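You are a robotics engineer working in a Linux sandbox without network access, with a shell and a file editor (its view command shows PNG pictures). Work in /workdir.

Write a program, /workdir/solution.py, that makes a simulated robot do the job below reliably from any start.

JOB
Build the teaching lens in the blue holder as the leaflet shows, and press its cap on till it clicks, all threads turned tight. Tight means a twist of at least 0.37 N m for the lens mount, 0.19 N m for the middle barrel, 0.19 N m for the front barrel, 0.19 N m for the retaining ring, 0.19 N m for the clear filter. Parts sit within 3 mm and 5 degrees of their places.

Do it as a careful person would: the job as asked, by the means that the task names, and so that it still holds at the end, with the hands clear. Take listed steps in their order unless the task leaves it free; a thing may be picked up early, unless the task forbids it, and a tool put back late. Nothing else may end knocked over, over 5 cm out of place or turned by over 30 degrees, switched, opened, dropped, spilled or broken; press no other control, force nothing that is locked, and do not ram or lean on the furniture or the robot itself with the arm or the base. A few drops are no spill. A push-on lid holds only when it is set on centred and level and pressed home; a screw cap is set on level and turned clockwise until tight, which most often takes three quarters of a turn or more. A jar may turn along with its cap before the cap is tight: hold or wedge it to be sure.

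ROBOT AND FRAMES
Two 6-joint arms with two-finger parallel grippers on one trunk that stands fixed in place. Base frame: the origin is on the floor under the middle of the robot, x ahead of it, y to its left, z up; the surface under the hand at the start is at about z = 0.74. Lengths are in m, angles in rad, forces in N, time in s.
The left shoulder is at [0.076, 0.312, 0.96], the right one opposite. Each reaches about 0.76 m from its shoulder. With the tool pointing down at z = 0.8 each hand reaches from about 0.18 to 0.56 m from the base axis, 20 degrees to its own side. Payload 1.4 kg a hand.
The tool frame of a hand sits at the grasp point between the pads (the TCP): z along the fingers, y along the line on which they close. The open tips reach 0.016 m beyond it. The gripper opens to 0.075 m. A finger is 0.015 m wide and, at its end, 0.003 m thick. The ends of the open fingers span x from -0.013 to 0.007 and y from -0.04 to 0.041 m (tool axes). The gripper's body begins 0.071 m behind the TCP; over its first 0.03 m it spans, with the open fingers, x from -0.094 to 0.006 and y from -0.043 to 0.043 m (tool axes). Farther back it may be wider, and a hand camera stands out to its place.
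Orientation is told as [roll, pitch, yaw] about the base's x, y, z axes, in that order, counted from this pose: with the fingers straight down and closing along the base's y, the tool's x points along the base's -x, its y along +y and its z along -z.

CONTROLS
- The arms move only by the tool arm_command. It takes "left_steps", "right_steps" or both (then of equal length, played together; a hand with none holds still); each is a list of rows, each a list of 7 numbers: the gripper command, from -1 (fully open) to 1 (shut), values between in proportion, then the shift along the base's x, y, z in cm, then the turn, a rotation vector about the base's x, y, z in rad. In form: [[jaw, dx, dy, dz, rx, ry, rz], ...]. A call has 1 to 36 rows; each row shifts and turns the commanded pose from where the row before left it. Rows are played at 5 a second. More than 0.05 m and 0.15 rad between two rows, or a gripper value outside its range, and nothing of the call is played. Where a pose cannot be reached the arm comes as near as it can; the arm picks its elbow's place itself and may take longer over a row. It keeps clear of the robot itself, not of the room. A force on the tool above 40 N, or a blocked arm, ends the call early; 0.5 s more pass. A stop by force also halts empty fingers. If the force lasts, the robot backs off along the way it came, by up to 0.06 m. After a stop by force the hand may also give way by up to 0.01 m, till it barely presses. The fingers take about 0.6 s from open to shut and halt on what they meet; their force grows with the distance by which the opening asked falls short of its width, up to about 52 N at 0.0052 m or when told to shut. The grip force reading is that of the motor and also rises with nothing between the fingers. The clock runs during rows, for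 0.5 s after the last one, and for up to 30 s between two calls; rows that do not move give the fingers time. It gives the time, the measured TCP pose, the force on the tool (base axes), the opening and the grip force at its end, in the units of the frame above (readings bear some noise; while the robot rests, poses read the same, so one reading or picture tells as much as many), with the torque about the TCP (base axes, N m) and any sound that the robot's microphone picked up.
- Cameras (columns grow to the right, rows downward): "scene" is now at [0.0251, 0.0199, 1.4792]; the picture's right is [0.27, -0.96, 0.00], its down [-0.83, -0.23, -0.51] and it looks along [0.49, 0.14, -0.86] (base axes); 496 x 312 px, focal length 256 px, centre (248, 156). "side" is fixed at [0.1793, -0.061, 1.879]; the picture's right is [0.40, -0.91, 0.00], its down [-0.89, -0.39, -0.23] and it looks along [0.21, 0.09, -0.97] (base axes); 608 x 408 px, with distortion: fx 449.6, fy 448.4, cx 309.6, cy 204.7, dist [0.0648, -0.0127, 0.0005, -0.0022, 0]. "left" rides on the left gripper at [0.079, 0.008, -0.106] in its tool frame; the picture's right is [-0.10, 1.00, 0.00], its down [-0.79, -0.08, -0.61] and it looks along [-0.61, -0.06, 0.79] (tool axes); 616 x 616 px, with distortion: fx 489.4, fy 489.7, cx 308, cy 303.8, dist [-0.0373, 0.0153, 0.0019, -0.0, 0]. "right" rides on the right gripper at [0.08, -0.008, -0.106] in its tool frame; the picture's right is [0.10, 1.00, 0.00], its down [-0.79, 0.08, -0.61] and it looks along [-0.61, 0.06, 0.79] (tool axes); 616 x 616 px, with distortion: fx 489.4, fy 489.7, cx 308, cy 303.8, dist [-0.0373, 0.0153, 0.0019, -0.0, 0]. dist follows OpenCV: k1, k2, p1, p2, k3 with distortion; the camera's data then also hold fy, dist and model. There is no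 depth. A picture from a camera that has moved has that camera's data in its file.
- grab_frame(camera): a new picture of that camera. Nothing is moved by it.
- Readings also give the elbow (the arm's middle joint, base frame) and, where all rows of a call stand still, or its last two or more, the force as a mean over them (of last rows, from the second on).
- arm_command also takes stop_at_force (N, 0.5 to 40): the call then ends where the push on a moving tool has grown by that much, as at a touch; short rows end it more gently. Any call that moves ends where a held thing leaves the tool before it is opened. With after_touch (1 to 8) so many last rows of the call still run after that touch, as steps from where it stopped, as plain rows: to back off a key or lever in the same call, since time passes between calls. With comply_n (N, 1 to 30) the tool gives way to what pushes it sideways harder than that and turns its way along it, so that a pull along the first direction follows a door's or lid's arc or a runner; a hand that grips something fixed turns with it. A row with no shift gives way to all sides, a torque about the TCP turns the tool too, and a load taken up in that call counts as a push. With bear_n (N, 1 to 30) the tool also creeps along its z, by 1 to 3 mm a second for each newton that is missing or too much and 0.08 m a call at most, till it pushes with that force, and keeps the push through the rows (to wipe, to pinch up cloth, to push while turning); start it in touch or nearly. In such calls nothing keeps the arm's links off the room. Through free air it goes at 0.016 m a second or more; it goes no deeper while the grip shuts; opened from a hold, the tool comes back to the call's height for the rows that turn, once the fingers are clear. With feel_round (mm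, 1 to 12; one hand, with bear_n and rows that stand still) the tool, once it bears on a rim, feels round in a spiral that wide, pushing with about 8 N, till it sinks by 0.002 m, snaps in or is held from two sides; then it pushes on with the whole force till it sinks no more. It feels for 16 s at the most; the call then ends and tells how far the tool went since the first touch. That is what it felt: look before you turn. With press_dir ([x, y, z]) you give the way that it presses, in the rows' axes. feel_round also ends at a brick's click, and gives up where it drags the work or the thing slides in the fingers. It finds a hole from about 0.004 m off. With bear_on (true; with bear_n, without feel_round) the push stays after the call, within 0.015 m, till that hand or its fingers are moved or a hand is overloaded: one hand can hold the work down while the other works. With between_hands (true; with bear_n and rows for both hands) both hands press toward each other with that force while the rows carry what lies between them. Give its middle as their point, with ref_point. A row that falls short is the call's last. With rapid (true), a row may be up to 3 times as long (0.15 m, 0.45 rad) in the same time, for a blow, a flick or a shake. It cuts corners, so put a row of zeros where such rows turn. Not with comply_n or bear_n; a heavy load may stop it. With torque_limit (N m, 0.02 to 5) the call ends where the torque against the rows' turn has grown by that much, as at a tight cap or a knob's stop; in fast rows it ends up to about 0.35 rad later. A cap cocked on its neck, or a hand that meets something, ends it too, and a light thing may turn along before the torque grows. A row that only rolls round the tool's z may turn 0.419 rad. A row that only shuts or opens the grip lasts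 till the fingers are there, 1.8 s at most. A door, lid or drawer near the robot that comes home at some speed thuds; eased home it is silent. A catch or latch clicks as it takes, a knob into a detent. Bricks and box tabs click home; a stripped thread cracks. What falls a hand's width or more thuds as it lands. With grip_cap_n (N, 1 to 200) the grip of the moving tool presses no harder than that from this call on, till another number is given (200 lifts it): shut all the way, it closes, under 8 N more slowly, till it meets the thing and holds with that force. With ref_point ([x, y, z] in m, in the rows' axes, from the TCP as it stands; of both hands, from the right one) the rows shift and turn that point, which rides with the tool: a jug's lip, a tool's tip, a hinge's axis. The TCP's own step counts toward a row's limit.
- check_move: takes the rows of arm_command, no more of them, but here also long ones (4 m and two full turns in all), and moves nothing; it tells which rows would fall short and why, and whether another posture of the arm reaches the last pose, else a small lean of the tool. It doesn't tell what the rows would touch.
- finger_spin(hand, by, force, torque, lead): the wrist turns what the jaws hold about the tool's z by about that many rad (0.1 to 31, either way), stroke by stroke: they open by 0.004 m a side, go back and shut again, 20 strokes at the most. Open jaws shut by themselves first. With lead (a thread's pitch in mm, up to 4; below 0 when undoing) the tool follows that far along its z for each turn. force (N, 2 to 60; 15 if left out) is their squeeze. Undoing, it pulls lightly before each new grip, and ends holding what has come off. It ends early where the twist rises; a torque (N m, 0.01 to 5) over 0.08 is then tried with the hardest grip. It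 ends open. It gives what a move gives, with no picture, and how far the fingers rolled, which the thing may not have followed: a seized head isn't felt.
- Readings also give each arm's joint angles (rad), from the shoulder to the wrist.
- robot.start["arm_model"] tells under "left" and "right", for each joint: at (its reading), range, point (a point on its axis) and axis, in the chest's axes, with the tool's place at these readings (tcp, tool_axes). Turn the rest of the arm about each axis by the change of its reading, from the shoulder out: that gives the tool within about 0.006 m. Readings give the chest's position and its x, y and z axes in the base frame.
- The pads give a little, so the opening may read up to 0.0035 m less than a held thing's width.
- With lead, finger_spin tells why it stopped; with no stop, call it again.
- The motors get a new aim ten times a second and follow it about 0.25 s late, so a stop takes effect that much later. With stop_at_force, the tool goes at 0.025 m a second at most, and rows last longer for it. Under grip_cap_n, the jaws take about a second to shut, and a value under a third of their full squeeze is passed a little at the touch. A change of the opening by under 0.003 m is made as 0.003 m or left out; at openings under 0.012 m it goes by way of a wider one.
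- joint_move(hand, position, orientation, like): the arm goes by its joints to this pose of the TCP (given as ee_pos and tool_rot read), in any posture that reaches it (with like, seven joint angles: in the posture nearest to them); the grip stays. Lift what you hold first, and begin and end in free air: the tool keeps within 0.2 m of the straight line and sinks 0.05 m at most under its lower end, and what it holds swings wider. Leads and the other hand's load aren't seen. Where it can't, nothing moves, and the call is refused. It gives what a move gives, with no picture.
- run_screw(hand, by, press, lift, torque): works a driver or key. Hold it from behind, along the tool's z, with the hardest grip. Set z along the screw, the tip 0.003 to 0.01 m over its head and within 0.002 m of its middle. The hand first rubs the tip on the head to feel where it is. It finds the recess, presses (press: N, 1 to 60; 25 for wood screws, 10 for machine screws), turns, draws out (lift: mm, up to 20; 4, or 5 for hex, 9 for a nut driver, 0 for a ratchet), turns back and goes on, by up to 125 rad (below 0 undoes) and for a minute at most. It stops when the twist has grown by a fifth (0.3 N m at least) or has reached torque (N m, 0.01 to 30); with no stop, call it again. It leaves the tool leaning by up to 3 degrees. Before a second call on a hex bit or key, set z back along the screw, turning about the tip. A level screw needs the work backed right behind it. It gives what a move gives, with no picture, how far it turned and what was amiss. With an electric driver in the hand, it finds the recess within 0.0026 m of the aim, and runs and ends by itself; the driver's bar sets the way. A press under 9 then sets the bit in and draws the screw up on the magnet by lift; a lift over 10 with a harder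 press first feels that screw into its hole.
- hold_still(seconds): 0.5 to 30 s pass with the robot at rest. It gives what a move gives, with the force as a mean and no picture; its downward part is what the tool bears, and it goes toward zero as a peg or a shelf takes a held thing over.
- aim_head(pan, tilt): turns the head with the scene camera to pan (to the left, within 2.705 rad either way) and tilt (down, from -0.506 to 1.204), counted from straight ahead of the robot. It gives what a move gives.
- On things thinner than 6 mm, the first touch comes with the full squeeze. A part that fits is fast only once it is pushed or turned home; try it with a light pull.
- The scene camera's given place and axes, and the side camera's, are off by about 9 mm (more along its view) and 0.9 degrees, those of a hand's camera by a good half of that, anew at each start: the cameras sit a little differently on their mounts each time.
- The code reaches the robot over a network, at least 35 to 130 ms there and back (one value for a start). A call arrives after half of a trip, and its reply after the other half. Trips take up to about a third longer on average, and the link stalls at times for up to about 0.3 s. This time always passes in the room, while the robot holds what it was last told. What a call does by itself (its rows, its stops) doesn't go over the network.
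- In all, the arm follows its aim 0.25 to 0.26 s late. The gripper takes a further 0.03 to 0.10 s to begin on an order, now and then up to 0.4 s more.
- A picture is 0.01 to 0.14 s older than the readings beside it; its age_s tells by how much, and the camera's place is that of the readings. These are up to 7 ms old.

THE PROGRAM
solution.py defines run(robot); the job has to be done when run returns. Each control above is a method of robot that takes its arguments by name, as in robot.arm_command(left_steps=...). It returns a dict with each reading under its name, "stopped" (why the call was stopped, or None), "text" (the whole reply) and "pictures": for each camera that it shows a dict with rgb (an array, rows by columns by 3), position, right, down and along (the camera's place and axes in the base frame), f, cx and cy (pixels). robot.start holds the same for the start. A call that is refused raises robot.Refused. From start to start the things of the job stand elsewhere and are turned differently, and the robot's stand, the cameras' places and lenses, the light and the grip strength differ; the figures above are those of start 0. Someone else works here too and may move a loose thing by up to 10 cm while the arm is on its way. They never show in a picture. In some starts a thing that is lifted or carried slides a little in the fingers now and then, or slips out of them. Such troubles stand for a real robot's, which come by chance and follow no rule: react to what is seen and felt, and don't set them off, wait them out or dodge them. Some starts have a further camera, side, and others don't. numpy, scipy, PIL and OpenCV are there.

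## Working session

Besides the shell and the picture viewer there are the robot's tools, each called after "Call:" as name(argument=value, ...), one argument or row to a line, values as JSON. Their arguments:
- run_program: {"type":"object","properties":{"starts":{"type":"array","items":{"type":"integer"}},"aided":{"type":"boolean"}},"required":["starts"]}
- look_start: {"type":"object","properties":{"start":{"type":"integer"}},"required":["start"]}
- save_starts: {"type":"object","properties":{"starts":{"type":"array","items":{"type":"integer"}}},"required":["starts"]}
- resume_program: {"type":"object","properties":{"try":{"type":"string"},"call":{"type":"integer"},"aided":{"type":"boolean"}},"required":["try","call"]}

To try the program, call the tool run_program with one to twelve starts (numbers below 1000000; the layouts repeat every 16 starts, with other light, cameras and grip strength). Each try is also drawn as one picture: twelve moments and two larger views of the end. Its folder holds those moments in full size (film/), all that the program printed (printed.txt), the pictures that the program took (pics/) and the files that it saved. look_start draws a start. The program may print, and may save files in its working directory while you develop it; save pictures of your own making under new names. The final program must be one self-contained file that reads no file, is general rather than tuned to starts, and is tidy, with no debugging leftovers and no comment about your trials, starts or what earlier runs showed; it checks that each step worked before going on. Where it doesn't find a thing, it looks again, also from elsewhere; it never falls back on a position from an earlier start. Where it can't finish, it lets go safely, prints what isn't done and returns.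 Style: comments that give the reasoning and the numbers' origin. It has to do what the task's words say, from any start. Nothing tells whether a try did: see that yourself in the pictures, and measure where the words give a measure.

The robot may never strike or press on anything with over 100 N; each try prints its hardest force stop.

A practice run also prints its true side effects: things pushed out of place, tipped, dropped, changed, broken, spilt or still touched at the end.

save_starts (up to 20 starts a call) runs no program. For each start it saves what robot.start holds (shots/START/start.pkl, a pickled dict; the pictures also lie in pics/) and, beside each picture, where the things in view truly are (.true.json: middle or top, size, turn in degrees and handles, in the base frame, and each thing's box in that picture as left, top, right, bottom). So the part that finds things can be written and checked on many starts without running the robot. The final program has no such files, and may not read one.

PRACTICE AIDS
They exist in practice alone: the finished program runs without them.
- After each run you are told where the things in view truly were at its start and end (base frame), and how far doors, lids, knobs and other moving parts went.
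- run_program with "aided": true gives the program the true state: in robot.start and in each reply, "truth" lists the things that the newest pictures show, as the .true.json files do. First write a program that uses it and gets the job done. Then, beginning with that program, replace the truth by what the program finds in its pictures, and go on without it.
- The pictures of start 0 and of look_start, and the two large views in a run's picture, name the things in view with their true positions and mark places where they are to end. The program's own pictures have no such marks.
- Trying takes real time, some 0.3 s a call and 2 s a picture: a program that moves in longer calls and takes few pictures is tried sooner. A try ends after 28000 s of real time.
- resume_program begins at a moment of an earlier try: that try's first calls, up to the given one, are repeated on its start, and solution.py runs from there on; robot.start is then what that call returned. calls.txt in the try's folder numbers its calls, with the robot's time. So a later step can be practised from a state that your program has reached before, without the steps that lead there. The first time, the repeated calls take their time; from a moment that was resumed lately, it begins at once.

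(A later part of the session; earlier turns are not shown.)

Call:
run_program(
  starts=[161,162,163,164,165,167,169,171,172,173,175,176],
  aided=true,
)

```text
start 161: the program ran to its end; ended at 1059 s after 774 calls; force stops 0; side effects: none; picture: runs/046_start161/film.png
truly, at the start (base frame, m): small lens cell middle [0.472, 0.136, 0.752], turned 0.0 degrees; aperture ring middle [0.577, 0.374, 0.749], turned -129.0 degrees; iris unit middle [0.523, 0.64, 0.749], turned -114.0 degrees; flat lens cell middle [0.53, 0.002, 0.747], turned -21.0 degrees; focus ring middle [0.435, 0.229, 0.752], turned -163.0 degrees; large lens cell middle [0.348, 0.413, 0.75], turned 167.0 degrees; lens mount middle [0.374, 0.333, 0.757], turned -164.0 degrees; middle barrel middle [0.511, -0.191, 0.76], turned -56.0 degrees; front barrel middle [0.595, 0.112, 0.762], turned -64.0 degrees; retaining ring middle [0.605, 0.022, 0.751], turned 77.0 degrees; clear filter middle [0.603, 0.22, 0.745], turned 174.0 degrees; front cap middle [0.439, -0.032, 0.746], turned 69.0 degrees
truly, at the end (base frame, m): small lens cell middle [0.52, 0.24, 0.79], turned 14.0 degrees; aperture ring middle [0.52, 0.24, 0.777], turned -145.0 degrees; iris unit middle [0.519, 0.24, 0.825], turned -155.0 degrees; flat lens cell middle [0.519, 0.24, 0.839], turned 5.0 degrees; focus ring middle [0.52, 0.24, 0.807], turned -159.0 degrees; large lens cell middle [0.348, 0.413, 0.75], turned 167.0 degrees; lens mount middle [0.52, 0.24, 0.775], turned -169.0 degrees; middle barrel middle [0.52, 0.24, 0.806], turned 49.0 degrees; front barrel middle [0.52, 0.24, 0.845], turned -20.0 degrees; retaining ring middle [0.605, 0.022, 0.751], turned 77.0 degrees; clear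 filter middle [0.462, 0.399, 0.745], turned -163.0 degrees; front cap middle [0.439, -0.032, 0.746], turned 69.0 degrees; leaflet middle [0.77, 0.221, 0.873], turned -94.0 degrees
Trouble: put in
Trouble: the fingers did not shut on the middle barrel as they should
Trouble: put in
Trouble: no free way for the left hand to [0.516 0.239 0.896]
Trouble: no free way for the left hand to [0.515 0.24  0.896]
Trouble: no free way for the left hand to [0.516 0.239 0.895]
Trouble: no free way for the left hand to [0.515 0.239 0.895]
Trouble: no free way for the left hand to [0.515 0.24  0.895]
Trouble: no free way for the left hand to [0.516 0.239 0.896]
Trouble: no free way for the left hand to [0.516 0.24  0.896]
<run_path>.DeadEnd: the front barrel could not be fitted

start 162: the program ran to its end; ended at 1517 s after 1037 calls; force stops 0; side effects: none; picture: runs/046_start162/film.png
truly, at the start (base frame, m): small lens cell middle [0.68, -0.006, 0.752], turned 23.0 degrees; aperture ring middle [0.634, 0.603, 0.749], turned -168.0 degrees; iris unit middle [0.454, 0.518, 0.749], turned -20.0 degrees; flat lens cell middle [0.54, 0.01, 0.747], turned -168.0 degrees; focus ring middle [0.591, 0.122, 0.752], turned 14.0 degrees; large lens cell middle [0.483, 0.685, 0.75], turned 161.0 degrees; lens mount middle [0.441, 0.116, 0.757], turned 90.0 degrees; middle barrel middle [0.37, -0.093, 0.76], turned 75.0 degrees; front barrel middle [0.498, 0.391, 0.762], turned 56.0 degrees; retaining ring middle [0.389, -0.233, 0.751], turned 149.0 degrees; clear filter middle [0.304, 0.229, 0.745], turned -165.0 degrees; front cap middle [0.419, 0.279, 0.746], turned 90.0 degrees
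truly, at the end (base frame, m): small lens cell middle [0.52, 0.24, 0.79], turned 42.0 degrees; aperture ring middle [0.52, 0.24, 0.777], turned 158.0 degrees; iris unit middle [0.52, 0.24, 0.825], turned -57.0 degrees; flat lens cell middle [0.52, 0.24, 0.839], turned -144.0 degrees; focus ring middle [0.52, 0.24, 0.807], turned 26.0 degrees; large lens cell middle [0.52, 0.24, 0.862], turned 110.0 degrees; lens mount middle [0.52, 0.24, 0.775], turned 82.0 degrees; middle barrel middle [0.52, 0.24, 0.806], turned 162.0 degrees; front barrel middle [0.52, 0.24, 0.842], turned 72.0 degrees; retaining ring middle [0.52, 0.24, 0.869], turned -80.0 degrees; clear filter middle [0.52, 0.24, 0.883], turned -88.0 degrees; front cap middle [0.52, 0.24, 0.892], turned 92.0 degrees
Trouble: put in
Trouble: put in
Trouble: put in
Trouble: the cap does not click

start 163: the program ran to its end; ended at 1457 s after 1019 calls; force stops 0; side effects: none; picture: runs/046_start163/film.png
truly, at the start (base frame, m): small lens cell middle [0.427, 0.06, 0.752], turned 142.0 degrees; aperture ring middle [0.407, 0.268, 0.749], turned 152.0 degrees; iris unit middle [0.52, 0.162, 0.749], turned -81.0 degrees; flat lens cell middle [0.535, -0.335, 0.747], turned 130.0 degrees; focus ring middle [0.37, 0.184, 0.752], turned -86.0 degrees; large lens cell middle [0.611, 0.214, 0.75], turned -18.0 degrees; lens mount middle [0.55, 0.343, 0.757], turned 5.0 degrees; middle barrel middle [0.393, -0.074, 0.76], turned 13.0 degrees; front barrel middle [0.472, -0.474, 0.762], turned -93.0 degrees; retaining ring middle [0.354, -0.175, 0.751], turned -93.0 degrees; clear filter middle [0.606, -0.014, 0.745], turned 178.0 degrees; front cap middle [0.599, -0.223, 0.746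], turned 54.0 degrees
truly, at the end (base frame, m): small lens cell middle [0.52, 0.04, 0.79], turned 145.0 degrees; aperture ring middle [0.519, 0.04, 0.777], turned 128.0 degrees; iris unit middle [0.519, 0.04, 0.825], turned -92.0 degrees; flat lens cell middle [0.519, 0.04, 0.839], turned -166.0 degrees; focus ring middle [0.52, 0.04, 0.807], turned -94.0 degrees; large lens cell middle [0.52, 0.04, 0.862], turned -39.0 degrees; lens mount middle [0.52, 0.04, 0.775], turned -51.0 degrees; middle barrel middle [0.52, 0.04, 0.806], turned 66.0 degrees; front barrel middle [0.52, 0.04, 0.842], turned 70.0 degrees; retaining ring middle [0.52, 0.04, 0.869], turned -29.0 degrees; clear filter middle [0.52, 0.04, 0.885], turned 125.0 degrees; front cap middle [0.599, -0.223, 0.746], turned 54.0 degrees; leaflet middle [0.814, 0.04, 0.873], turned -90.0 degrees
Trouble: the left hand can't reach [0.52  0.044 0.883]
Trouble: put in
Trouble: put in
Trouble: the left hand can't reach [0.52  0.043 0.92 ]
Trouble: the left hand can't reach [0.52  0.043 0.924]
Trouble: the left hand can't reach [0.52  0.043 0.924]
Trouble: the left hand can't reach [0.52  0.043 0.924]
Trouble: the left hand can't reach [0.52  0.043 0.924]
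Trouble: the left hand can't reach [0.52  0.043 0.924]
Trouble: the left hand can't reach [0.52  0.043 0.924]
Trouble: the left hand can't reach [0.52  0.043 0.924]
Trouble: the left hand can't reach [0.52  0.043 0.924]
Trouble: the left hand can't reach [0.52  0.043 0.924]
Trouble: the left hand can't reach [0.52  0.043 0.924]
Trouble: the left hand can't reach [0.52  0.043 0.924]
Trouble: the left hand can't reach [0.52  0.043 0.924]
Trouble: the left hand can't reach [0.52  0.043 0.924]
Trouble: the left hand can't reach [0.52  0.043 0.924]
Trouble: the left hand can't reach [0.52  0.043 0.924]
<run_path>.DeadEnd: the clear filter could not be fitted

start 164: the program ran to its end; ended at 886 s after 399 calls; force stops 0; side effects: none; picture: runs/046_start164/film.png
truly, at the start (base frame, m): small lens cell middle [0.6, -0.216, 0.752], turned -152.0 degrees; aperture ring middle [0.545, 0.364, 0.749], turned 34.0 degrees; iris unit middle [0.667, 0.447, 0.749], turned -27.0 degrees; flat lens cell middle [0.514, -0.222, 0.747], turned 45.0 degrees; focus ring middle [0.486, 0.263, 0.752], turned 133.0 degrees; large lens cell middle [0.364, 0.361, 0.75], turned 24.0 degrees; lens mount middle [0.429, 0.45, 0.757], turned -155.0 degrees; middle barrel middle [0.487, -0.126, 0.76], turned -79.0 degrees; front barrel middle [0.293, 0.033, 0.762], turned -95.0 degrees; retaining ring middle [0.412, 0.141, 0.751], turned 71.0 degrees; clear filter middle [0.552, 0.056, 0.745], turned -154.0 degrees; front cap middle [0.59, 0.244, 0.746], turned 1.0 degrees
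truly, at the end (base frame, m): small lens cell middle [0.6, -0.216, 0.752], turned -152.0 degrees; aperture ring middle [0.545, 0.364, 0.749], turned 34.0 degrees; iris unit middle [0.667, 0.447, 0.749], turned -27.0 degrees; flat lens cell middle [0.514, -0.222, 0.747], turned 45.0 degrees; focus ring middle [0.486, 0.263, 0.752], turned 133.0 degrees; large lens cell middle [0.364, 0.361, 0.75], turned 24.0 degrees; lens mount middle [0.367, 0.527, 0.765], turned 75.0 degrees; middle barrel middle [0.487, -0.126, 0.76], turned -79.0 degrees; front barrel middle [0.293, 0.033, 0.762], turned -95.0 degrees; retaining ring middle [0.368, 0.216, 0.751], turned 71.0 degrees; clear filter middle [0.441, 0.022, 0.745], turned -164.0 degrees; front cap middle [0.59, 0.244, 0.746], turned 1.0 degrees
Trouble: stopped in row 4 (left hand): the held thing left the tool; the commanded pose is now the measured one
Trouble: the lens mount does not lie as expected
<run_path>.DeadEnd: the lens mount was not found

start 165: the program ran to its end; ended at 1635 s after 1095 calls; force stops 0; side effects: none; picture: runs/046_start165/film.png
truly, at the start (base frame, m): small lens cell middle [0.411, -0.242, 0.752], turned 82.0 degrees; aperture ring middle [0.318, 0.563, 0.749], turned 153.0 degrees; iris unit middle [0.48, 0.224, 0.749], turned -145.0 degrees; flat lens cell middle [0.51, -0.128, 0.747], turned 110.0 degrees; focus ring middle [0.374, 0.122, 0.752], turned -144.0 degrees; large lens cell middle [0.466, 0.042, 0.75], turned 154.0 degrees; lens mount middle [0.583, 0.242, 0.757], turned -8.0 degrees; middle barrel middle [0.437, -0.044, 0.76], turned 110.0 degrees; front barrel middle [0.607, 0.149, 0.762], turned 25.0 degrees; retaining ring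 middle [0.593, -0.083, 0.751], turned 118.0 degrees; clear filter middle [0.662, 0.252, 0.745], turned -86.0 degrees; front cap middle [0.618, 0.04, 0.746], turned 162.0 degrees
truly, at the end (base frame, m): small lens cell middle [0.52, 0.14, 0.79], turned 168.0 degrees; aperture ring middle [0.52, 0.14, 0.777], turned 87.0 degrees; iris unit middle [0.52, 0.14, 0.825], turned -154.0 degrees; flat lens cell middle [0.52, 0.14, 0.839], turned 125.0 degrees; focus ring middle [0.52, 0.14, 0.807], turned -134.0 degrees; large lens cell middle [0.52, 0.141, 0.862], turned 168.0 degrees; lens mount middle [0.52, 0.14, 0.775], turned -53.0 degrees; middle barrel middle [0.52, 0.14, 0.806], turned 167.0 degrees; front barrel middle [0.52, 0.14, 0.842], turned 56.0 degrees; retaining ring middle [0.52, 0.14, 0.869], turned -169.0 degrees; clear filter middle [0.52, 0.14, 0.883], turned -66.0 degrees; front cap middle [0.52, 0.14, 0.892], turned 151.0 degrees
Trouble: the lens mount is not in the fingers
Trouble: put in
Trouble: put in

start 167: the program ran to its end; ended at 1617 s after 1097 calls; force stops 0; side effects: none; picture: runs/046_start167/film.png
truly, at the start (base frame, m): small lens cell middle [0.422, 0.11, 0.752], turned 53.0 degrees; aperture ring middle [0.645, 0.462, 0.749], turned 21.0 degrees; iris unit middle [0.414, 0.37, 0.749], turned 63.0 degrees; flat lens cell middle [0.318, 0.117, 0.747], turned 136.0 degrees; focus ring middle [0.513, 0.479, 0.752], turned 47.0 degrees; large lens cell middle [0.464, 0.292, 0.75], turned -178.0 degrees; lens mount middle [0.431, 0.218, 0.757], turned -29.0 degrees; middle barrel middle [0.457, -0.112, 0.76], turned -85.0 degrees; front barrel middle [0.559, -0.073, 0.762], turned -73.0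 degrees; retaining ring middle [0.616, -0.184, 0.751], turned 63.0 degrees; clear filter middle [0.595, 0.106, 0.745], turned -143.0 degrees; front cap middle [0.59, 0.368, 0.746], turned 33.0 degrees
truly, at the end (base frame, m): small lens cell middle [0.52, 0.14, 0.79], turned 62.0 degrees; aperture ring middle [0.52, 0.14, 0.777], turned -13.0 degrees; iris unit middle [0.52, 0.14, 0.825], turned 32.0 degrees; flat lens cell middle [0.52, 0.139, 0.839], turned 160.0 degrees; focus ring middle [0.52, 0.14, 0.807], turned 6.0 degrees; large lens cell middle [0.52, 0.14, 0.862], turned 164.0 degrees; lens mount middle [0.52, 0.14, 0.775], turned -28.0 degrees; middle barrel middle [0.52, 0.14, 0.806], turned -23.0 degrees; front barrel middle [0.52, 0.14, 0.842], turned 6.0 degrees; retaining ring middle [0.52, 0.14, 0.869], turned 155.0 degrees; clear filter middle [0.52, 0.14, 0.883], turned -107.0 degrees; front cap middle [0.52, 0.14, 0.892], turned 7.0 degrees
Trouble: put in
Trouble: put in
Trouble: the fingers did not shut on the middle barrel as they should
Trouble: put in
Trouble: put in
Trouble: put in

start 169: the program ran to its end; ended at 1857 s after 1215 calls; force stops 0; side effects: none; picture: runs/046_start169/film.png
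truly, at the start (base frame, m): small lens cell middle [0.523, 0.266, 0.752], turned -169.0 degrees; aperture ring middle [0.371, 0.28, 0.749], turned -152.0 degrees; iris unit middle [0.41, 0.57, 0.749], turned 45.0 degrees; flat lens cell middle [0.49, -0.336, 0.747], turned 4.0 degrees; focus ring middle [0.401, 0.098, 0.752], turned -161.0 degrees; large lens cell middle [0.36, 0.391, 0.75], turned 98.0 degrees; lens mount middle [0.474, 0.413, 0.757], turned 68.0 degrees; middle barrel middle [0.398, -0.251, 0.76], turned -126.0 degrees; front barrel middle [0.571, -0.148, 0.762], turned 89.0 degrees; retaining ring middle [0.754, -0.134, 0.751], turned -25.0 degrees; clear filter middle [0.632, 0.478, 0.745], turned 125.0 degrees; front cap middle [0.565, 0.038, 0.746], turned 22.0 degrees
truly, at the end (base frame, m): small lens cell middle [0.52, 0.14, 0.79], turned 175.0 degrees; aperture ring middle [0.52, 0.14, 0.777], turned -178.0 degrees; iris unit middle [0.52, 0.14, 0.825], turned -12.0 degrees; flat lens cell middle [0.52, 0.14, 0.839], turned 105.0 degrees; focus ring middle [0.52, 0.14, 0.807], turned -150.0 degrees; large lens cell middle [0.52, 0.14, 0.862], turned 62.0 degrees; lens mount middle [0.52, 0.14, 0.775], turned 8.0 degrees; middle barrel middle [0.52, 0.14, 0.806], turned -3.0 degrees; front barrel middle [0.52, 0.14, 0.842], turned 167.0 degrees; retaining ring middle [0.52, 0.14, 0.869], turned 57.0 degrees; clear filter middle [0.52, 0.14, 0.883], turned 121.0 degrees; front cap middle [0.52, 0.14, 0.892], turned -5.0 degrees
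Trouble: put in
Trouble: put in
Trouble: stopped in row 4 (left hand): the held thing left the tool; the commanded pose is now the measured one
Trouble: the clear filter has wandered off its thread

start 171: the program ran to its end; ended at 1635 s after 1200 calls; force stops 0; side effects: none; picture: runs/046_start171/film.png
truly, at the start (base frame, m): small lens cell middle [0.553, 0.077, 0.752], turned -104.0 degrees; aperture ring middle [0.443, 0.099, 0.749], turned 62.0 degrees; iris unit middle [0.559, 0.333, 0.749], turned -134.0 degrees; flat lens cell middle [0.538, -0.206, 0.747], turned -64.0 degrees; focus ring middle [0.333, 0.621, 0.752], turned -81.0 degrees; large lens cell middle [0.593, 0.235, 0.75], turned -162.0 degrees; lens mount middle [0.342, 0.088, 0.757], turned 134.0 degrees; middle barrel middle [0.389, -0.069, 0.76], turned 34.0 degrees; front barrel middle [0.631, 0.046, 0.762], turned 90.0 degrees; retaining ring middle [0.567, -0.079, 0.751], turned -114.0 degrees; clear filter middle [0.421, 0.188, 0.745], turned -85.0 degrees; front cap middle [0.671, -0.156, 0.746], turned 35.0 degrees
truly, at the end (base frame, m): small lens cell middle [0.52, 0.14, 0.79], turned -83.0 degrees; aperture ring middle [0.52, 0.14, 0.777], turned 54.0 degrees; iris unit middle [0.52, 0.14, 0.825], turned -157.0 degrees; flat lens cell middle [0.521, 0.14, 0.839], turned -8.0 degrees; focus ring middle [0.52, 0.14, 0.807], turned -149.0 degrees; large lens cell middle [0.52, 0.14, 0.862], turned -176.0 degrees; lens mount middle [0.52, 0.14, 0.775], turned 125.0 degrees; middle barrel middle [0.52, 0.14, 0.806], turned 131.0 degrees; front barrel middle [0.52, 0.14, 0.842], turned 113.0 degrees; retaining ring middle [0.52, 0.14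, 0.869], turned -43.0 degrees; clear filter middle [0.52, 0.14, 0.883], turned -53.0 degrees; front cap middle [0.52, 0.14, 0.892], turned 80.0 degrees
Trouble: put in
Trouble: put in
Trouble: put in
Trouble: put in
Trouble: stopped in row 1 (left hand): the held thing left the tool; the commanded pose is now the measured one

start 172: the program ran to its end; ended at 1206 s after 848 calls; force stops 0; side effects: none; picture: runs/046_start172/film.png
truly, at the start (base frame, m): small lens cell middle [0.385, -0.005, 0.752], turned -115.0 degrees; aperture ring middle [0.328, 0.164, 0.749], turned -89.0 degrees; iris unit middle [0.553, 0.363, 0.749], turned -103.0 degrees; flat lens cell middle [0.363, -0.289, 0.747], turned -10.0 degrees; focus ring middle [0.437, 0.177, 0.752], turned -20.0 degrees; large lens cell middle [0.645, 0.137, 0.75], turned -72.0 degrees; lens mount middle [0.297, 0.547, 0.757], turned 111.0 degrees; middle barrel middle [0.638, 0.035, 0.76], turned 134.0 degrees; front barrel middle [0.555, -0.122, 0.762], turned 57.0 degrees; retaining ring middle [0.504, -0.027, 0.751], turned -84.0 degrees; clear filter middle [0.64, 0.253, 0.745], turned 171.0 degrees; front cap middle [0.537, 0.21, 0.746], turned 171.0 degrees
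truly, at the end (base frame, m): small lens cell middle [0.52, 0.09, 0.79], turned -97.0 degrees; aperture ring middle [0.52, 0.09, 0.777], turned -80.0 degrees; iris unit middle [0.52, 0.09, 0.825], turned -134.0 degrees; flat lens cell middle [0.52, 0.09, 0.839], turned 75.0 degrees; focus ring middle [0.52, 0.09, 0.807], turned -27.0 degrees; large lens cell middle [0.52, 0.09, 0.862], turned -82.0 degrees; lens mount middle [0.52, 0.09, 0.775], turned 41.0 degrees; middle barrel middle [0.52, 0.09, 0.806], turned -165.0 degrees; front barrel middle [0.52, 0.09, 0.842], turned 134.0 degrees; retaining ring middle [0.52, 0.09, 0.872], turned -118.0 degrees; clear filter middle [0.64, 0.253, 0.745], turned 171.0 degrees; front cap middle [0.537, 0.21, 0.746], turned 171.0 degrees; leaflet middle [0.814, 0.09, 0.873], turned -90.0 degrees
Trouble: put in
Trouble: put in
Trouble: the left hand can't reach [0.519 0.096 0.895]
Trouble: the left hand can't reach [0.519 0.096 0.895]
Trouble: the left hand can't reach [0.519 0.096 0.895]
Trouble: the left hand can't reach [0.519 0.096 0.895]
Trouble: the left hand can't reach [0.519 0.096 0.895]
Trouble: the left hand can't reach [0.519 0.096 0.895]
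Trouble: the left hand can't reach [0.519 0.096 0.895]
Trouble: the left hand can't reach [0.519 0.096 0.895]
Trouble: the left hand can't reach [0.519 0.096 0.895]
Trouble: the left hand can't reach [0.519 0.096 0.895]
Trouble: the left hand can't reach [0.519 0.096 0.895]
Trouble: the left hand can't reach [0.519 0.096 0.895]
Trouble: the left hand can't reach [0.519 0.096 0.895]
Trouble: the left hand can't reach [0.519 0.096 0.895]
Trouble: the left hand can't reach [0.519 0.096 0.895]
<run_path>.DeadEnd: the retaining ring could not be fitted

start 173: the program ran to its end; ended at 1665 s after 1182 calls; force stops 0; side effects: none; picture: runs/046_start173/film.png
truly, at the start (base frame, m): small lens cell middle [0.473, 0.035, 0.752], turned -136.0 degrees; aperture ring middle [0.44, 0.179, 0.749], turned -70.0 degrees; iris unit middle [0.303, 0.279, 0.749], turned 143.0 degrees; flat lens cell middle [0.472, -0.27, 0.747], turned 57.0 degrees; focus ring middle [0.617, 0.248, 0.752], turned 66.0 degrees; large lens cell middle [0.569, 0.339, 0.75], turned 128.0 degrees; lens mount middle [0.461, 0.331, 0.757], turned 19.0 degrees; middle barrel middle [0.446, -0.147, 0.76], turned -59.0 degrees; front barrel middle [0.503, -0.051, 0.762], turned 65.0 degrees; retaining ring middle [0.541, -0.174, 0.751], turned -12.0 degrees; clear filter middle [0.648, 0.501, 0.745], turned -98.0 degrees; front cap middle [0.269, 0.127, 0.746], turned -141.0 degrees
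truly, at the end (base frame, m): small lens cell middle [0.52, 0.24, 0.79], turned -111.0 degrees; aperture ring middle [0.52, 0.24, 0.777], turned -60.0 degrees; iris unit middle [0.52, 0.24, 0.825], turned -168.0 degrees; flat lens cell middle [0.52, 0.24, 0.839], turned 134.0 degrees; focus ring middle [0.52, 0.24, 0.807], turned 65.0 degrees; large lens cell middle [0.52, 0.24, 0.862], turned 116.0 degrees; lens mount middle [0.52, 0.24, 0.775], turned -21.0 degrees; middle barrel middle [0.52, 0.24, 0.806], turned 17.0 degrees; front barrel middle [0.52, 0.24, 0.842], turned 130.0 degrees; retaining ring middle [0.52, 0.24, 0.869], turned 83.0 degrees; clear filter middle [0.52, 0.24, 0.883], turned -91.0 degrees; front cap middle [0.52, 0.24, 0.892], turned -74.0 degrees
Trouble: put in
Trouble: the clear filter has wandered off its thread
Trouble: put in

start 175: the program ran to its end; ended at 2111 s after 1409 calls; force stops 0; side effects: none; picture: runs/046_start175/film.png
truly, at the start (base frame, m): small lens cell middle [0.29, -0.281, 0.752], turned -86.0 degrees; aperture ring middle [0.337, 0.344, 0.749], turned -162.0 degrees; iris unit middle [0.635, 0.101, 0.749], turned -60.0 degrees; flat lens cell middle [0.532, -0.226, 0.747], turned -139.0 degrees; focus ring middle [0.393, 0.097, 0.752], turned 96.0 degrees; large lens cell middle [0.402, 0.244, 0.75], turned -37.0 degrees; lens mount middle [0.59, 0.416, 0.757], turned -112.0 degrees; middle barrel middle [0.431, -0.456, 0.76], turned -156.0 degrees; front barrel middle [0.467, -0.012, 0.762], turned -88.0 degrees; retaining ring middle [0.424, -0.228, 0.751], turned 41.0 degrees; clear filter middle [0.454, -0.112, 0.745], turned 146.0 degrees; front cap middle [0.647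, 0.009, 0.746], turned -74.0 degrees
truly, at the end (base frame, m): small lens cell middle [0.52, 0.04, 0.79], turned -31.0 degrees; aperture ring middle [0.52, 0.04, 0.777], turned 142.0 degrees; iris unit middle [0.52, 0.04, 0.825], turned -70.0 degrees; flat lens cell middle [0.52, 0.04, 0.839], turned -90.0 degrees; focus ring middle [0.52, 0.04, 0.807], turned 98.0 degrees; large lens cell middle [0.52, 0.04, 0.862], turned -56.0 degrees; lens mount middle [0.52, 0.04, 0.775], turned 180.0 degrees; middle barrel middle [0.52, 0.04, 0.806], turned -12.0 degrees; front barrel middle [0.52, 0.04, 0.842], turned -79.0 degrees; retaining ring middle [0.52, 0.04, 0.869], turned 127.0 degrees; clear filter middle [0.52, 0.04, 0.883], turned -163.0 degrees; front cap middle [0.52, 0.04, 0.892], turned -49.0 degrees
Trouble: put in
Trouble: no free way for the left hand to [0.516 0.041 0.898]
Trouble: put in

start 176: the program ran to its end; ended at 1673 s after 1115 calls; force stops 0; side effects: none; picture: runs/046_start176/film.png
truly, at the start (base frame, m): small lens cell middle [0.593, 0.159, 0.752], turned -177.0 degrees; aperture ring middle [0.406, 0.411, 0.749], turned 56.0 degrees; iris unit middle [0.396, 0.232, 0.749], turned 161.0 degrees; flat lens cell middle [0.372, -0.147, 0.747], turned 145.0 degrees; focus ring middle [0.472, 0.61, 0.752], turned 13.0 degrees; large lens cell middle [0.34, 0.553, 0.75], turned -80.0 degrees; lens mount middle [0.544, 0.27, 0.757], turned -127.0 degrees; middle barrel middle [0.403, 0.022, 0.76], turned -147.0 degrees; front barrel middle [0.548, -0.007, 0.762], turned -44.0 degrees; retaining ring middle [0.651, -0.258, 0.751], turned 144.0 degrees; clear filter middle [0.439, 0.149, 0.745],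 turned -97.0 degrees; front cap middle [0.604, 0.097, 0.746], turned -175.0 degrees
truly, at the end (base frame, m): small lens cell middle [0.52, 0.14, 0.79], turned 179.0 degrees; aperture ring middle [0.52, 0.14, 0.777], turned 19.0 degrees; iris unit middle [0.52, 0.14, 0.825], turned 153.0 degrees; flat lens cell middle [0.52, 0.14, 0.839], turned -178.0 degrees; focus ring middle [0.52, 0.14, 0.807], turned -42.0 degrees; lens mount middle [0.52, 0.14, 0.775], turned -169.0 degrees; middle barrel middle [0.52, 0.14, 0.806], turned -92.0 degrees; front barrel middle [0.52, 0.14, 0.842], turned 4.0 degrees; retaining ring middle [0.52, 0.14, 0.869], turned -122.0 degrees; clear filter middle [0.52, 0.14, 0.883], turned -61.0 degrees; front cap middle [0.52, 0.14, 0.892], turned -156.0 degrees
Trouble: put in
Trouble: put in
Trouble: the clear filter has wandered off its thread
Trouble: put in
```

```bash
cd /workdir; ls; wc -l src/*.py; cp -r src old/src_2300; cat build.sh; ls runs | tail -15
```

```text
__pycache__
build.sh
dev
old
pics
runs
shots
show.py
show.sh
solution.py
src
start0
v
   151 src/a_geometry.py
   114 src/b_kit.py
   377 src/c_vision.py
   154 src/d_rig.py
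   184 src/e_hand.py
    72 src/f_plan.py
   206 src/g_bench.py
   163 src/h_planner.py
   214 src/i_righter.py
   256 src/j_handler.py
   295 src/k_job.py
  2186 total
#!/bin/bash
# usage: build.sh [experiment file]
cd /workdir
cat src/[a-z]_*.py > dev/lib.py; cat dev/devtools.py >> dev/lib.py
cat dev/lib.py "$@" > solution.py
python3 -m py_compile solution.py
044_start153
044_start155
045_start155
046_start161
046_start162
046_start163
046_start164
046_start165
046_start167
046_start169
046_start171
046_start172
046_start173
046_start175
046_start176
```

```bash
cd /workdir; cat src/d_rig.py src/e_hand.py
```

```text
# ----------------------------------------------------------------------------------------------
# Calibration: where the hands and the things truly are
# ----------------------------------------------------------------------------------------------

class Rig:
    """The motors' readings are degrees off, so one Kalman filter learns both arms' errors together
    with the places of the things on the table, from every picture of a hand camera. Per arm: joint
    zeros, camera mount, a shift of the tool that is spread over the joints, lean of the arm's foot,
    sag of the four loaded joints (rad per N m), and a small slack (play, whatever else is left) that
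    holds only near the posture of the last picture."""

    ZEROS, MOUNT, SHIFT, LEAN, SAG, SLACK = np.split(np.arange(28), [6, 12, 15, 18, 22])
    JOINTS = np.r_[ZEROS, SAG, SHIFT]
    # Usual values, and about twice the usual spread, of such arms when measured against known places.
    SLACK_SPREAD = np.array([0.0006, 0.0009, 0.0006, 0.002, 0.002, 0.002])
    USUAL = np.r_[np.zeros(14), -0.002, 0, -0.0175, 0, 0.0009, 0.0006, 0.0085, 0.0068, np.zeros(6)]
    SPREAD = np.r_[0.012, 0.012, 0.014, 0.06, 0.04, 0.06, MOUNT_SPREAD, 0.02, 0.006, 0.006, 0.004, 0.01, 0.002,
                   0.0007, 0.0008, 0.004, 0.003, SLACK_SPREAD]
    MIDDLE = np.array([0, 0.67, 1.45, 1.02, 1.57, 0])  # the posture in which the tool's place reads true, to 3 mm

    def __init__(self):
        self.x, self.C = np.zeros(56 + 2 * len(THINGS)), np.eye(56 + 2 * len(THINGS))
        self.first = {"left": 0, "right": 28}
        self.last_posture = {side: np.zeros(6) for side in SIDES}
        for side in SIDES:
            self.forget(side)

    def forget(self, side):
        self.reset(self.first[side] + np.arange(28), self.USUAL, np.diag(self.SPREAD ** 2))
        p, _, J = self.point(side, self.MIDDLE, np.zeros(3))
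        gain = self.C @ J[:3].T @ np.linalg.inv(J[:3] @ self.C @ J[:3].T + np.eye(3) * 0.003 ** 2)
        self.x += gain @ (Chain(side, self.MIDDLE).p - p)
        self.C -= gain @ J[:3] @ self.C

    def slots(self, thing):
        return 56 + 2 * THINGS.index(thing) + np.arange(2)

    def place(self, thing):
        return np.r_[self.x[self.slots(thing)], TABLE]

    def reset(self, slots, mean, covariance):
        self.x[slots] = mean
        self.C[slots, :] = self.C[:, slots] = 0
        self.C[np.ix_(slots, slots)] = covariance

    def put(self, thing, place, spread):
        self.reset(self.slots(thing), place[:2], np.eye(2) * spread ** 2)

    def mount(self, side):
        return mount_with(side, self.x[self.first[side] + self.MOUNT])

    def slack_share(self, side, q):
        return math.exp(-norm(q - self.last_posture[side]) / 0.6)

    def chain(self, side, q):
        """The arm's true chain at the motor angles q, how its angles depend on JOINTS, and the tool's pose."""
        x, read = self.x[self.first[side]:], Chain(side, q)
        J = read.jacobian(read.p)
        spread = np.linalg.solve(J.T @ J + np.eye(6) * 0.012 ** 2, J[:3].T)  # a damped inverse
        errors = np.hstack([np.eye(6), np.diag(read.loads())[:, 1:5], spread])
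        chain = Chain(side, q + errors @ x[self.JOINTS])
        lean, origin, slack = rot(x[self.LEAN]), shoulder(side), x[self.SLACK] * self.slack_share(side, q)
        return chain, errors, origin + lean @ (chain.p - origin) + slack[:3], rot(slack[3:]) @ lean @ chain.R

    def tool(self, side, q):
        return self.chain(side, q)[2:]

    def motors_for(self, side, p, R):
        """The motor angles that bring the tool truly to p, R, by correcting a guess that is well
        within reach; None where that does not lead there."""
        place, axes = p - 0.04 * outward(side, p), R
        for _ in range(12):
            q = inverse(side, place, axes)
            if q is None:
                break
            true_place, true_axes = self.tool(side, q)
            if norm(p - true_place) < 0.0001:
                return q
            place, axes = place + p - true_place, R @ true_axes.T @ axes
        return None

    def least_elbow(self, side, p):
        """The straighter the elbow, the more of the shift falls on it: shift / (bend * half a link).
        Where that comes to as much as the bend itself, the arm sways, or gives way and sinks."""
        shift = abs(self.x[self.first[side] + self.SHIFT] @ outward(side, p))
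        return STRAIGHT + max(0.31, 1.1 * math.sqrt(shift / (UPPER_ARM / 2)))

    def new_posture(self, side, q):
        """Before a picture: the slack is forgotten as far as the arm has moved. Any move at all may
        take up the gears' play anew."""
        keep = self.slack_share(side, q) * (0.8 if norm(q - self.last_posture[side]) > 0.001 else 1)
        slots = self.first[side] + self.SLACK
        self.x[slots] *= keep
        self.C[slots, :] *= keep
        self.C[:, slots] *= keep
        self.C[slots, slots] += (1 - keep ** 2) * self.SLACK_SPREAD ** 2
        self.last_posture[side] = q

    def loosen(self, side):
        """Allows for the arm being some millimetres farther off in this posture than is usual."""
        slots = self.first[side] + self.SLACK
        self.C[slots, slots] += (5 * self.SLACK_SPREAD) ** 2

    def point(self, side, q, place):
        """True position of a point of the tool and the tool's axes, and how they (shift, turn) depend
        on the filter's state."""
        chain, errors, p, R = self.chain(side, q)
        point, first = p + R @ place, self.first[side]
        J = np.zeros((6, len(self.x)))
        J[:, first + self.JOINTS] = chain.jacobian(chain.p + chain.R @ place) @ errors
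        J[:, first + self.LEAN] = np.vstack([-skew(point - shoulder(side)), np.eye(3)])
        J[:, first + self.SLACK] = np.block([[np.eye(3), -skew(point - p)], [np.zeros((3, 3)), np.eye(3)]])
        return point, R, J

    def camera(self, side, q):
        """The same for the hand's camera."""
        place, axes = self.mount(side)
        eye, R, J = self.point(side, q, place)
        J[:, self.first[side] + self.MOUNT] = np.kron(np.eye(2), R)
        return eye, R @ axes, J

    def expect(self, side, q, thing):
        """Foot and axis of an upright thing in the camera's frame, and their dependence on the state."""
        eye, axes, J = self.camera(side, q)
        ray = self.place(thing) - eye
        G = np.vstack([axes.T @ (skew(ray) @ J[3:] - J[:3]), -frame_of(axes[2])[:, :2].T @ axes.T @ J[3:]])
        G[:3, self.slots(thing)] = axes.T[:, :2]
        return axes.T @ ray, axes[2], G

    def learn(self, side, q, thing, fit, height):
        """Takes in a fit whose edges lie about this high above the foot, unless it contradicts what
        is known (chi-square over 30 with five degrees of freedom)."""
        F, middle = frame_of(fit.axis)[:, :2], fit.foot + fit.axis * height
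        # Besides the grain, the shapes are good to about 0.15 mm, 0.3 % in size and 0.25 degrees.
        floor = np.diag([0.00015 ** 2] * 3 + [0.0045 ** 2] * 2)
        floor[:3, :3] += np.outer(middle, middle) * 0.003 ** 2
        lever = np.eye(5)
        lever[:3, 3:] = skew(fit.axis * height) @ F
        noise = np.linalg.inv(0.3 * fit.information + np.diag([1e2] * 3 + [1] * 2)) + lever @ floor @ lever.T
        before = self.x.copy()
        for _ in range(2):
            foot, axis, G = self.expect(side, q, thing)
            miss = np.r_[fit.foot - foot, F.T @ np.cross(axis, fit.axis)] + G @ (self.x - before)
            spread = np.linalg.inv(G @ self.C @ G.T + noise)
            gain = self.C @ G.T @ spread
            self.x = before + gain @ miss
        if miss @ spread @ miss > 30:
            self.x = before
            return False
        self.C = self.C - gain @ G @ self.C
        self.C = (self.C + self.C.T) / 2
        return True


# ----------------------------------------------------------------------------------------------
# Moving a hand
# ----------------------------------------------------------------------------------------------

STIFFNESS = np.array([85.0, 85, 85, 10, 10, 10])  # N m per rad by which a joint trails its command


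class Trouble(Exception):
    """A step did not go as it should."""


class DeadEnd(Exception):
    """Trying again would not help."""


class Hand:
    """One arm, moved in true coordinates. Rows count from the last commanded pose, so that pose is
    kept track of (in the motors' terms); bias is what is added to make up for the joints' friction."""

    def __init__(self, job, side):
        self.job, self.rig, self.side = job, job.rig, side
        self.command = self.reading()
        self.bias = np.zeros(6)
        self.jaw = -1.0
        self.load = None  # the part in the fingers
        self.grasp = None  # its foot and axis in the tool's frame

    def read(self, name):
        return np.array(self.job.last[f"{self.side}_{name}"])

    def reading(self):
        return self.read("ee_pos"), Rotation.from_euler("xyz", self.read("tool_rot")).as_matrix() @ DOWN

    def joints(self):
        """The pose reading is less noisy than the joint readings, so the angles are taken from it."""
        q = inverse(self.side, *self.reading())
        return self.read("joint angles")[[0, 1, 3, 4, 5, 6]] if q is None else q

    def pose(self):
        return self.rig.tool(self.side, self.joints())

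    def reaches(self, p, R, spare=0.004):
        return in_range(self.rig.motors_for(self.side, p + spare * outward(self.side, p), R))

    def with_bent_elbow(self, p, R):
        """Draws a command toward the shoulder till the elbow is safely bent: 6 mm at the most."""
        for shift in np.arange(0, 0.03, 0.0005):
            nearer = p - shift * outward(self.side, p)
            q = inverse(self.side, nearer, R)
            if q is not None and q[2] > self.rig.least_elbow(self.side, p):
                break
        return nearer

    def send(self, rows, **options):
        """Returns why these rows were not played to their end, or None."""
        steps = {f"{self.side}_steps": [[float(v) for v in row] for row in rows]}
        return why_stopped(self.job.call("arm_command", **steps, **options))

    def play(self, poses, push=0.0, **options):
        """Plays these true poses, one a row, pressing down with push newtons: each joint is asked
        on by as much as it yields to that force. Returns why the arm stopped early, or None."""
        steps, (p0, R0) = [], self.command
        q0 = inverse(self.side, p0, R0)
        for p, R in poses:
            q = self.rig.motors_for(self.side, p, R)
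            if q is None:
                raise Trouble(f"the {self.side} hand can't reach {p.round(3)}")
            chain = Chain(self.side, q)
            chain = Chain(self.side, q - chain.jacobian(chain.p)[2] * push / STIFFNESS)
            R = rot(self.bias[3:]) @ chain.R
            p = self.with_bent_elbow(chain.p + self.bias[:3], R)
            # Joints that go faster than 0.15 rad a row leave the arm swaying when the call ends.
            steps += line(p0, R0, p, R, 0.048, 0.145, 1 if q0 is None else np.abs(q - q0).max() / 0.15)
            p0, R0, q0 = p, R, q
        while steps:
            batch, steps = [self.command] + steps[:36], steps[36:]
            rows = [[self.jaw, *(100 * (b[0] - a[0])), *rotvec(b[1] @ a[1].T)] for a, b in zip(batch, batch[1:])]
            why = self.send(rows, **options)
            if why:
                return why
            self.command = batch[-1]
        return None

    def move(self, poses, push=0.0):
        why = self.play(poses, push)
        if why:
            raise Trouble(why)

    def go(self, p, R, step=0.012):
        self.move(line(*self.pose(), p, R, step, 0.12) + [(p, R)])

    def settle(self, p, R, point=np.zeros(3), within=0.0004, tries=3):
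        """Goes to a pose nearby and corrects the command till this point of the tool rests in place."""
        if norm(self.pose()[0] - p) > 0.003:
            self.move([(p, R)] * 2)
        for _ in range(tries):
            now, axes = self.pose()
            miss, lean = p + R @ point - now - axes @ point, rotvec(R @ axes.T)
            if norm(miss[:2]) < within and abs(miss[2]) < 2 * within + 0.0004 and norm(lean) < 20 * within:
                return
            self.bias += 0.8 * np.r_[miss - np.cross(lean, R @ point), lean]
            self.move([(p, R)] * 2)

    def set_jaws(self, opening):
        """On rubber the fingers overshoot and come back, which stops the call as if the part were lost."""
        self.jaw = jaw_command(opening)
        if self.send([[self.jaw, 0, 0, 0, 0, 0, 0]]):
            self.job.call("hold_still", seconds=0.5)
            self.job.resync()

    def grip(self, part, foot, firm=False, axis=UP, radius=None):
        """Shuts the fingers across a part's axis. To carry it they shut by only 1.8 mm more than its
        width, which gives about 15 N (rubber needs 3 mm and goes oval with more)."""
        width = 2 * (radius or part.wall)
        self.set_jaws(0 if firm else width - (0.003 if part.soft else 0.0018))
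        p, R = self.pose()
        self.load, self.grasp = part, (R.T @ (foot - p), R.T @ axis)
        if abs(self.read("opening") - width) > 0.005:
            raise Trouble(f"the fingers did not shut on the {part.name} as they should")

    def take(self, part, foot, yaw, tilt, firm=False):
        """Grips a part that stands between the open fingers. An arm that its friction holds may creep
        on while they shut, and fingers that end too low would meet the lens, so the height is checked."""
        p, R = grip_pose(part, foot, yaw, tilt)
        for tries_left in (2, 1, 0):
            self.settle(p, R, within=0.0007)
            self.grip(part, foot, firm)
            if abs(self.pose()[0][2] - p[2]) < 0.002 or not tries_left:
                return
            self.let_go()

    def lift(self, rise):
        """Raises the hand, unless a light pull (12 mm give about 5 N) shows that what it holds is fast."""
        p, R = self.pose()
        self.play([(p + UP * 0.012, R)] * 4)
        if self.pose()[0][2] < p[2] + 0.005:
            return False
        self.play(line(*self.pose(), p + UP * max(rise, 0.012), R, 0.01, 0.1))
        return True

    def tip_height(self):
        """How high above the held part's foot the fingers end."""
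        return float(((FINGER[2:5] - self.grasp[0]) @ self.grasp[1]).min())

    def let_go(self):
        """Takes the push off, so that the hand does not spring, and opens the fingers."""
        self.bias = np.zeros(6)
        self.play([self.pose()] * 2)
        self.set_jaws(jaw_gap(self.load.wall))
        self.load = None

    def held(self):
        """Foot and axis of the part in the fingers."""
        p, R = self.pose()
        return p + R @ self.grasp[0], R @ self.grasp[1]

    def pose_to_hold(self, foot, yaw):
        """The tool pose that has the held part upright with its foot at this place."""
        R = aim(0, 0.4)
        R = rot(between(R @ self.grasp[1], UP)) @ R
        R = turn(yaw - yaw_of(R)) @ R
        return foot - R @ self.grasp[0], R


def why_stopped(reply):
    return reply.get("stopped") or next((key for key in reply if "out of reach" in key), None)


def jaw_command(opening):
    return 1 - 2 * opening / WIDE_OPEN


def jaw_gap(radius):
    """The opening with which to come at a part: 6.5 mm to spare on either side."""
    return min(WIDE_OPEN, 2 * radius + 0.013)


def line(p0, R0, p1, R1, step, angle, count=1):
    """Poses on the straight way from one pose to another, without the first."""
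    w = rotvec(R1 @ R0.T)
    n = max(1, math.ceil(max(norm(p1 - p0) / step, norm(w) / angle, count)))
    return [(p0 + (p1 - p0) * k / n, rot(w * k / n) @ R0) for k in range(1, n + 1)]
```

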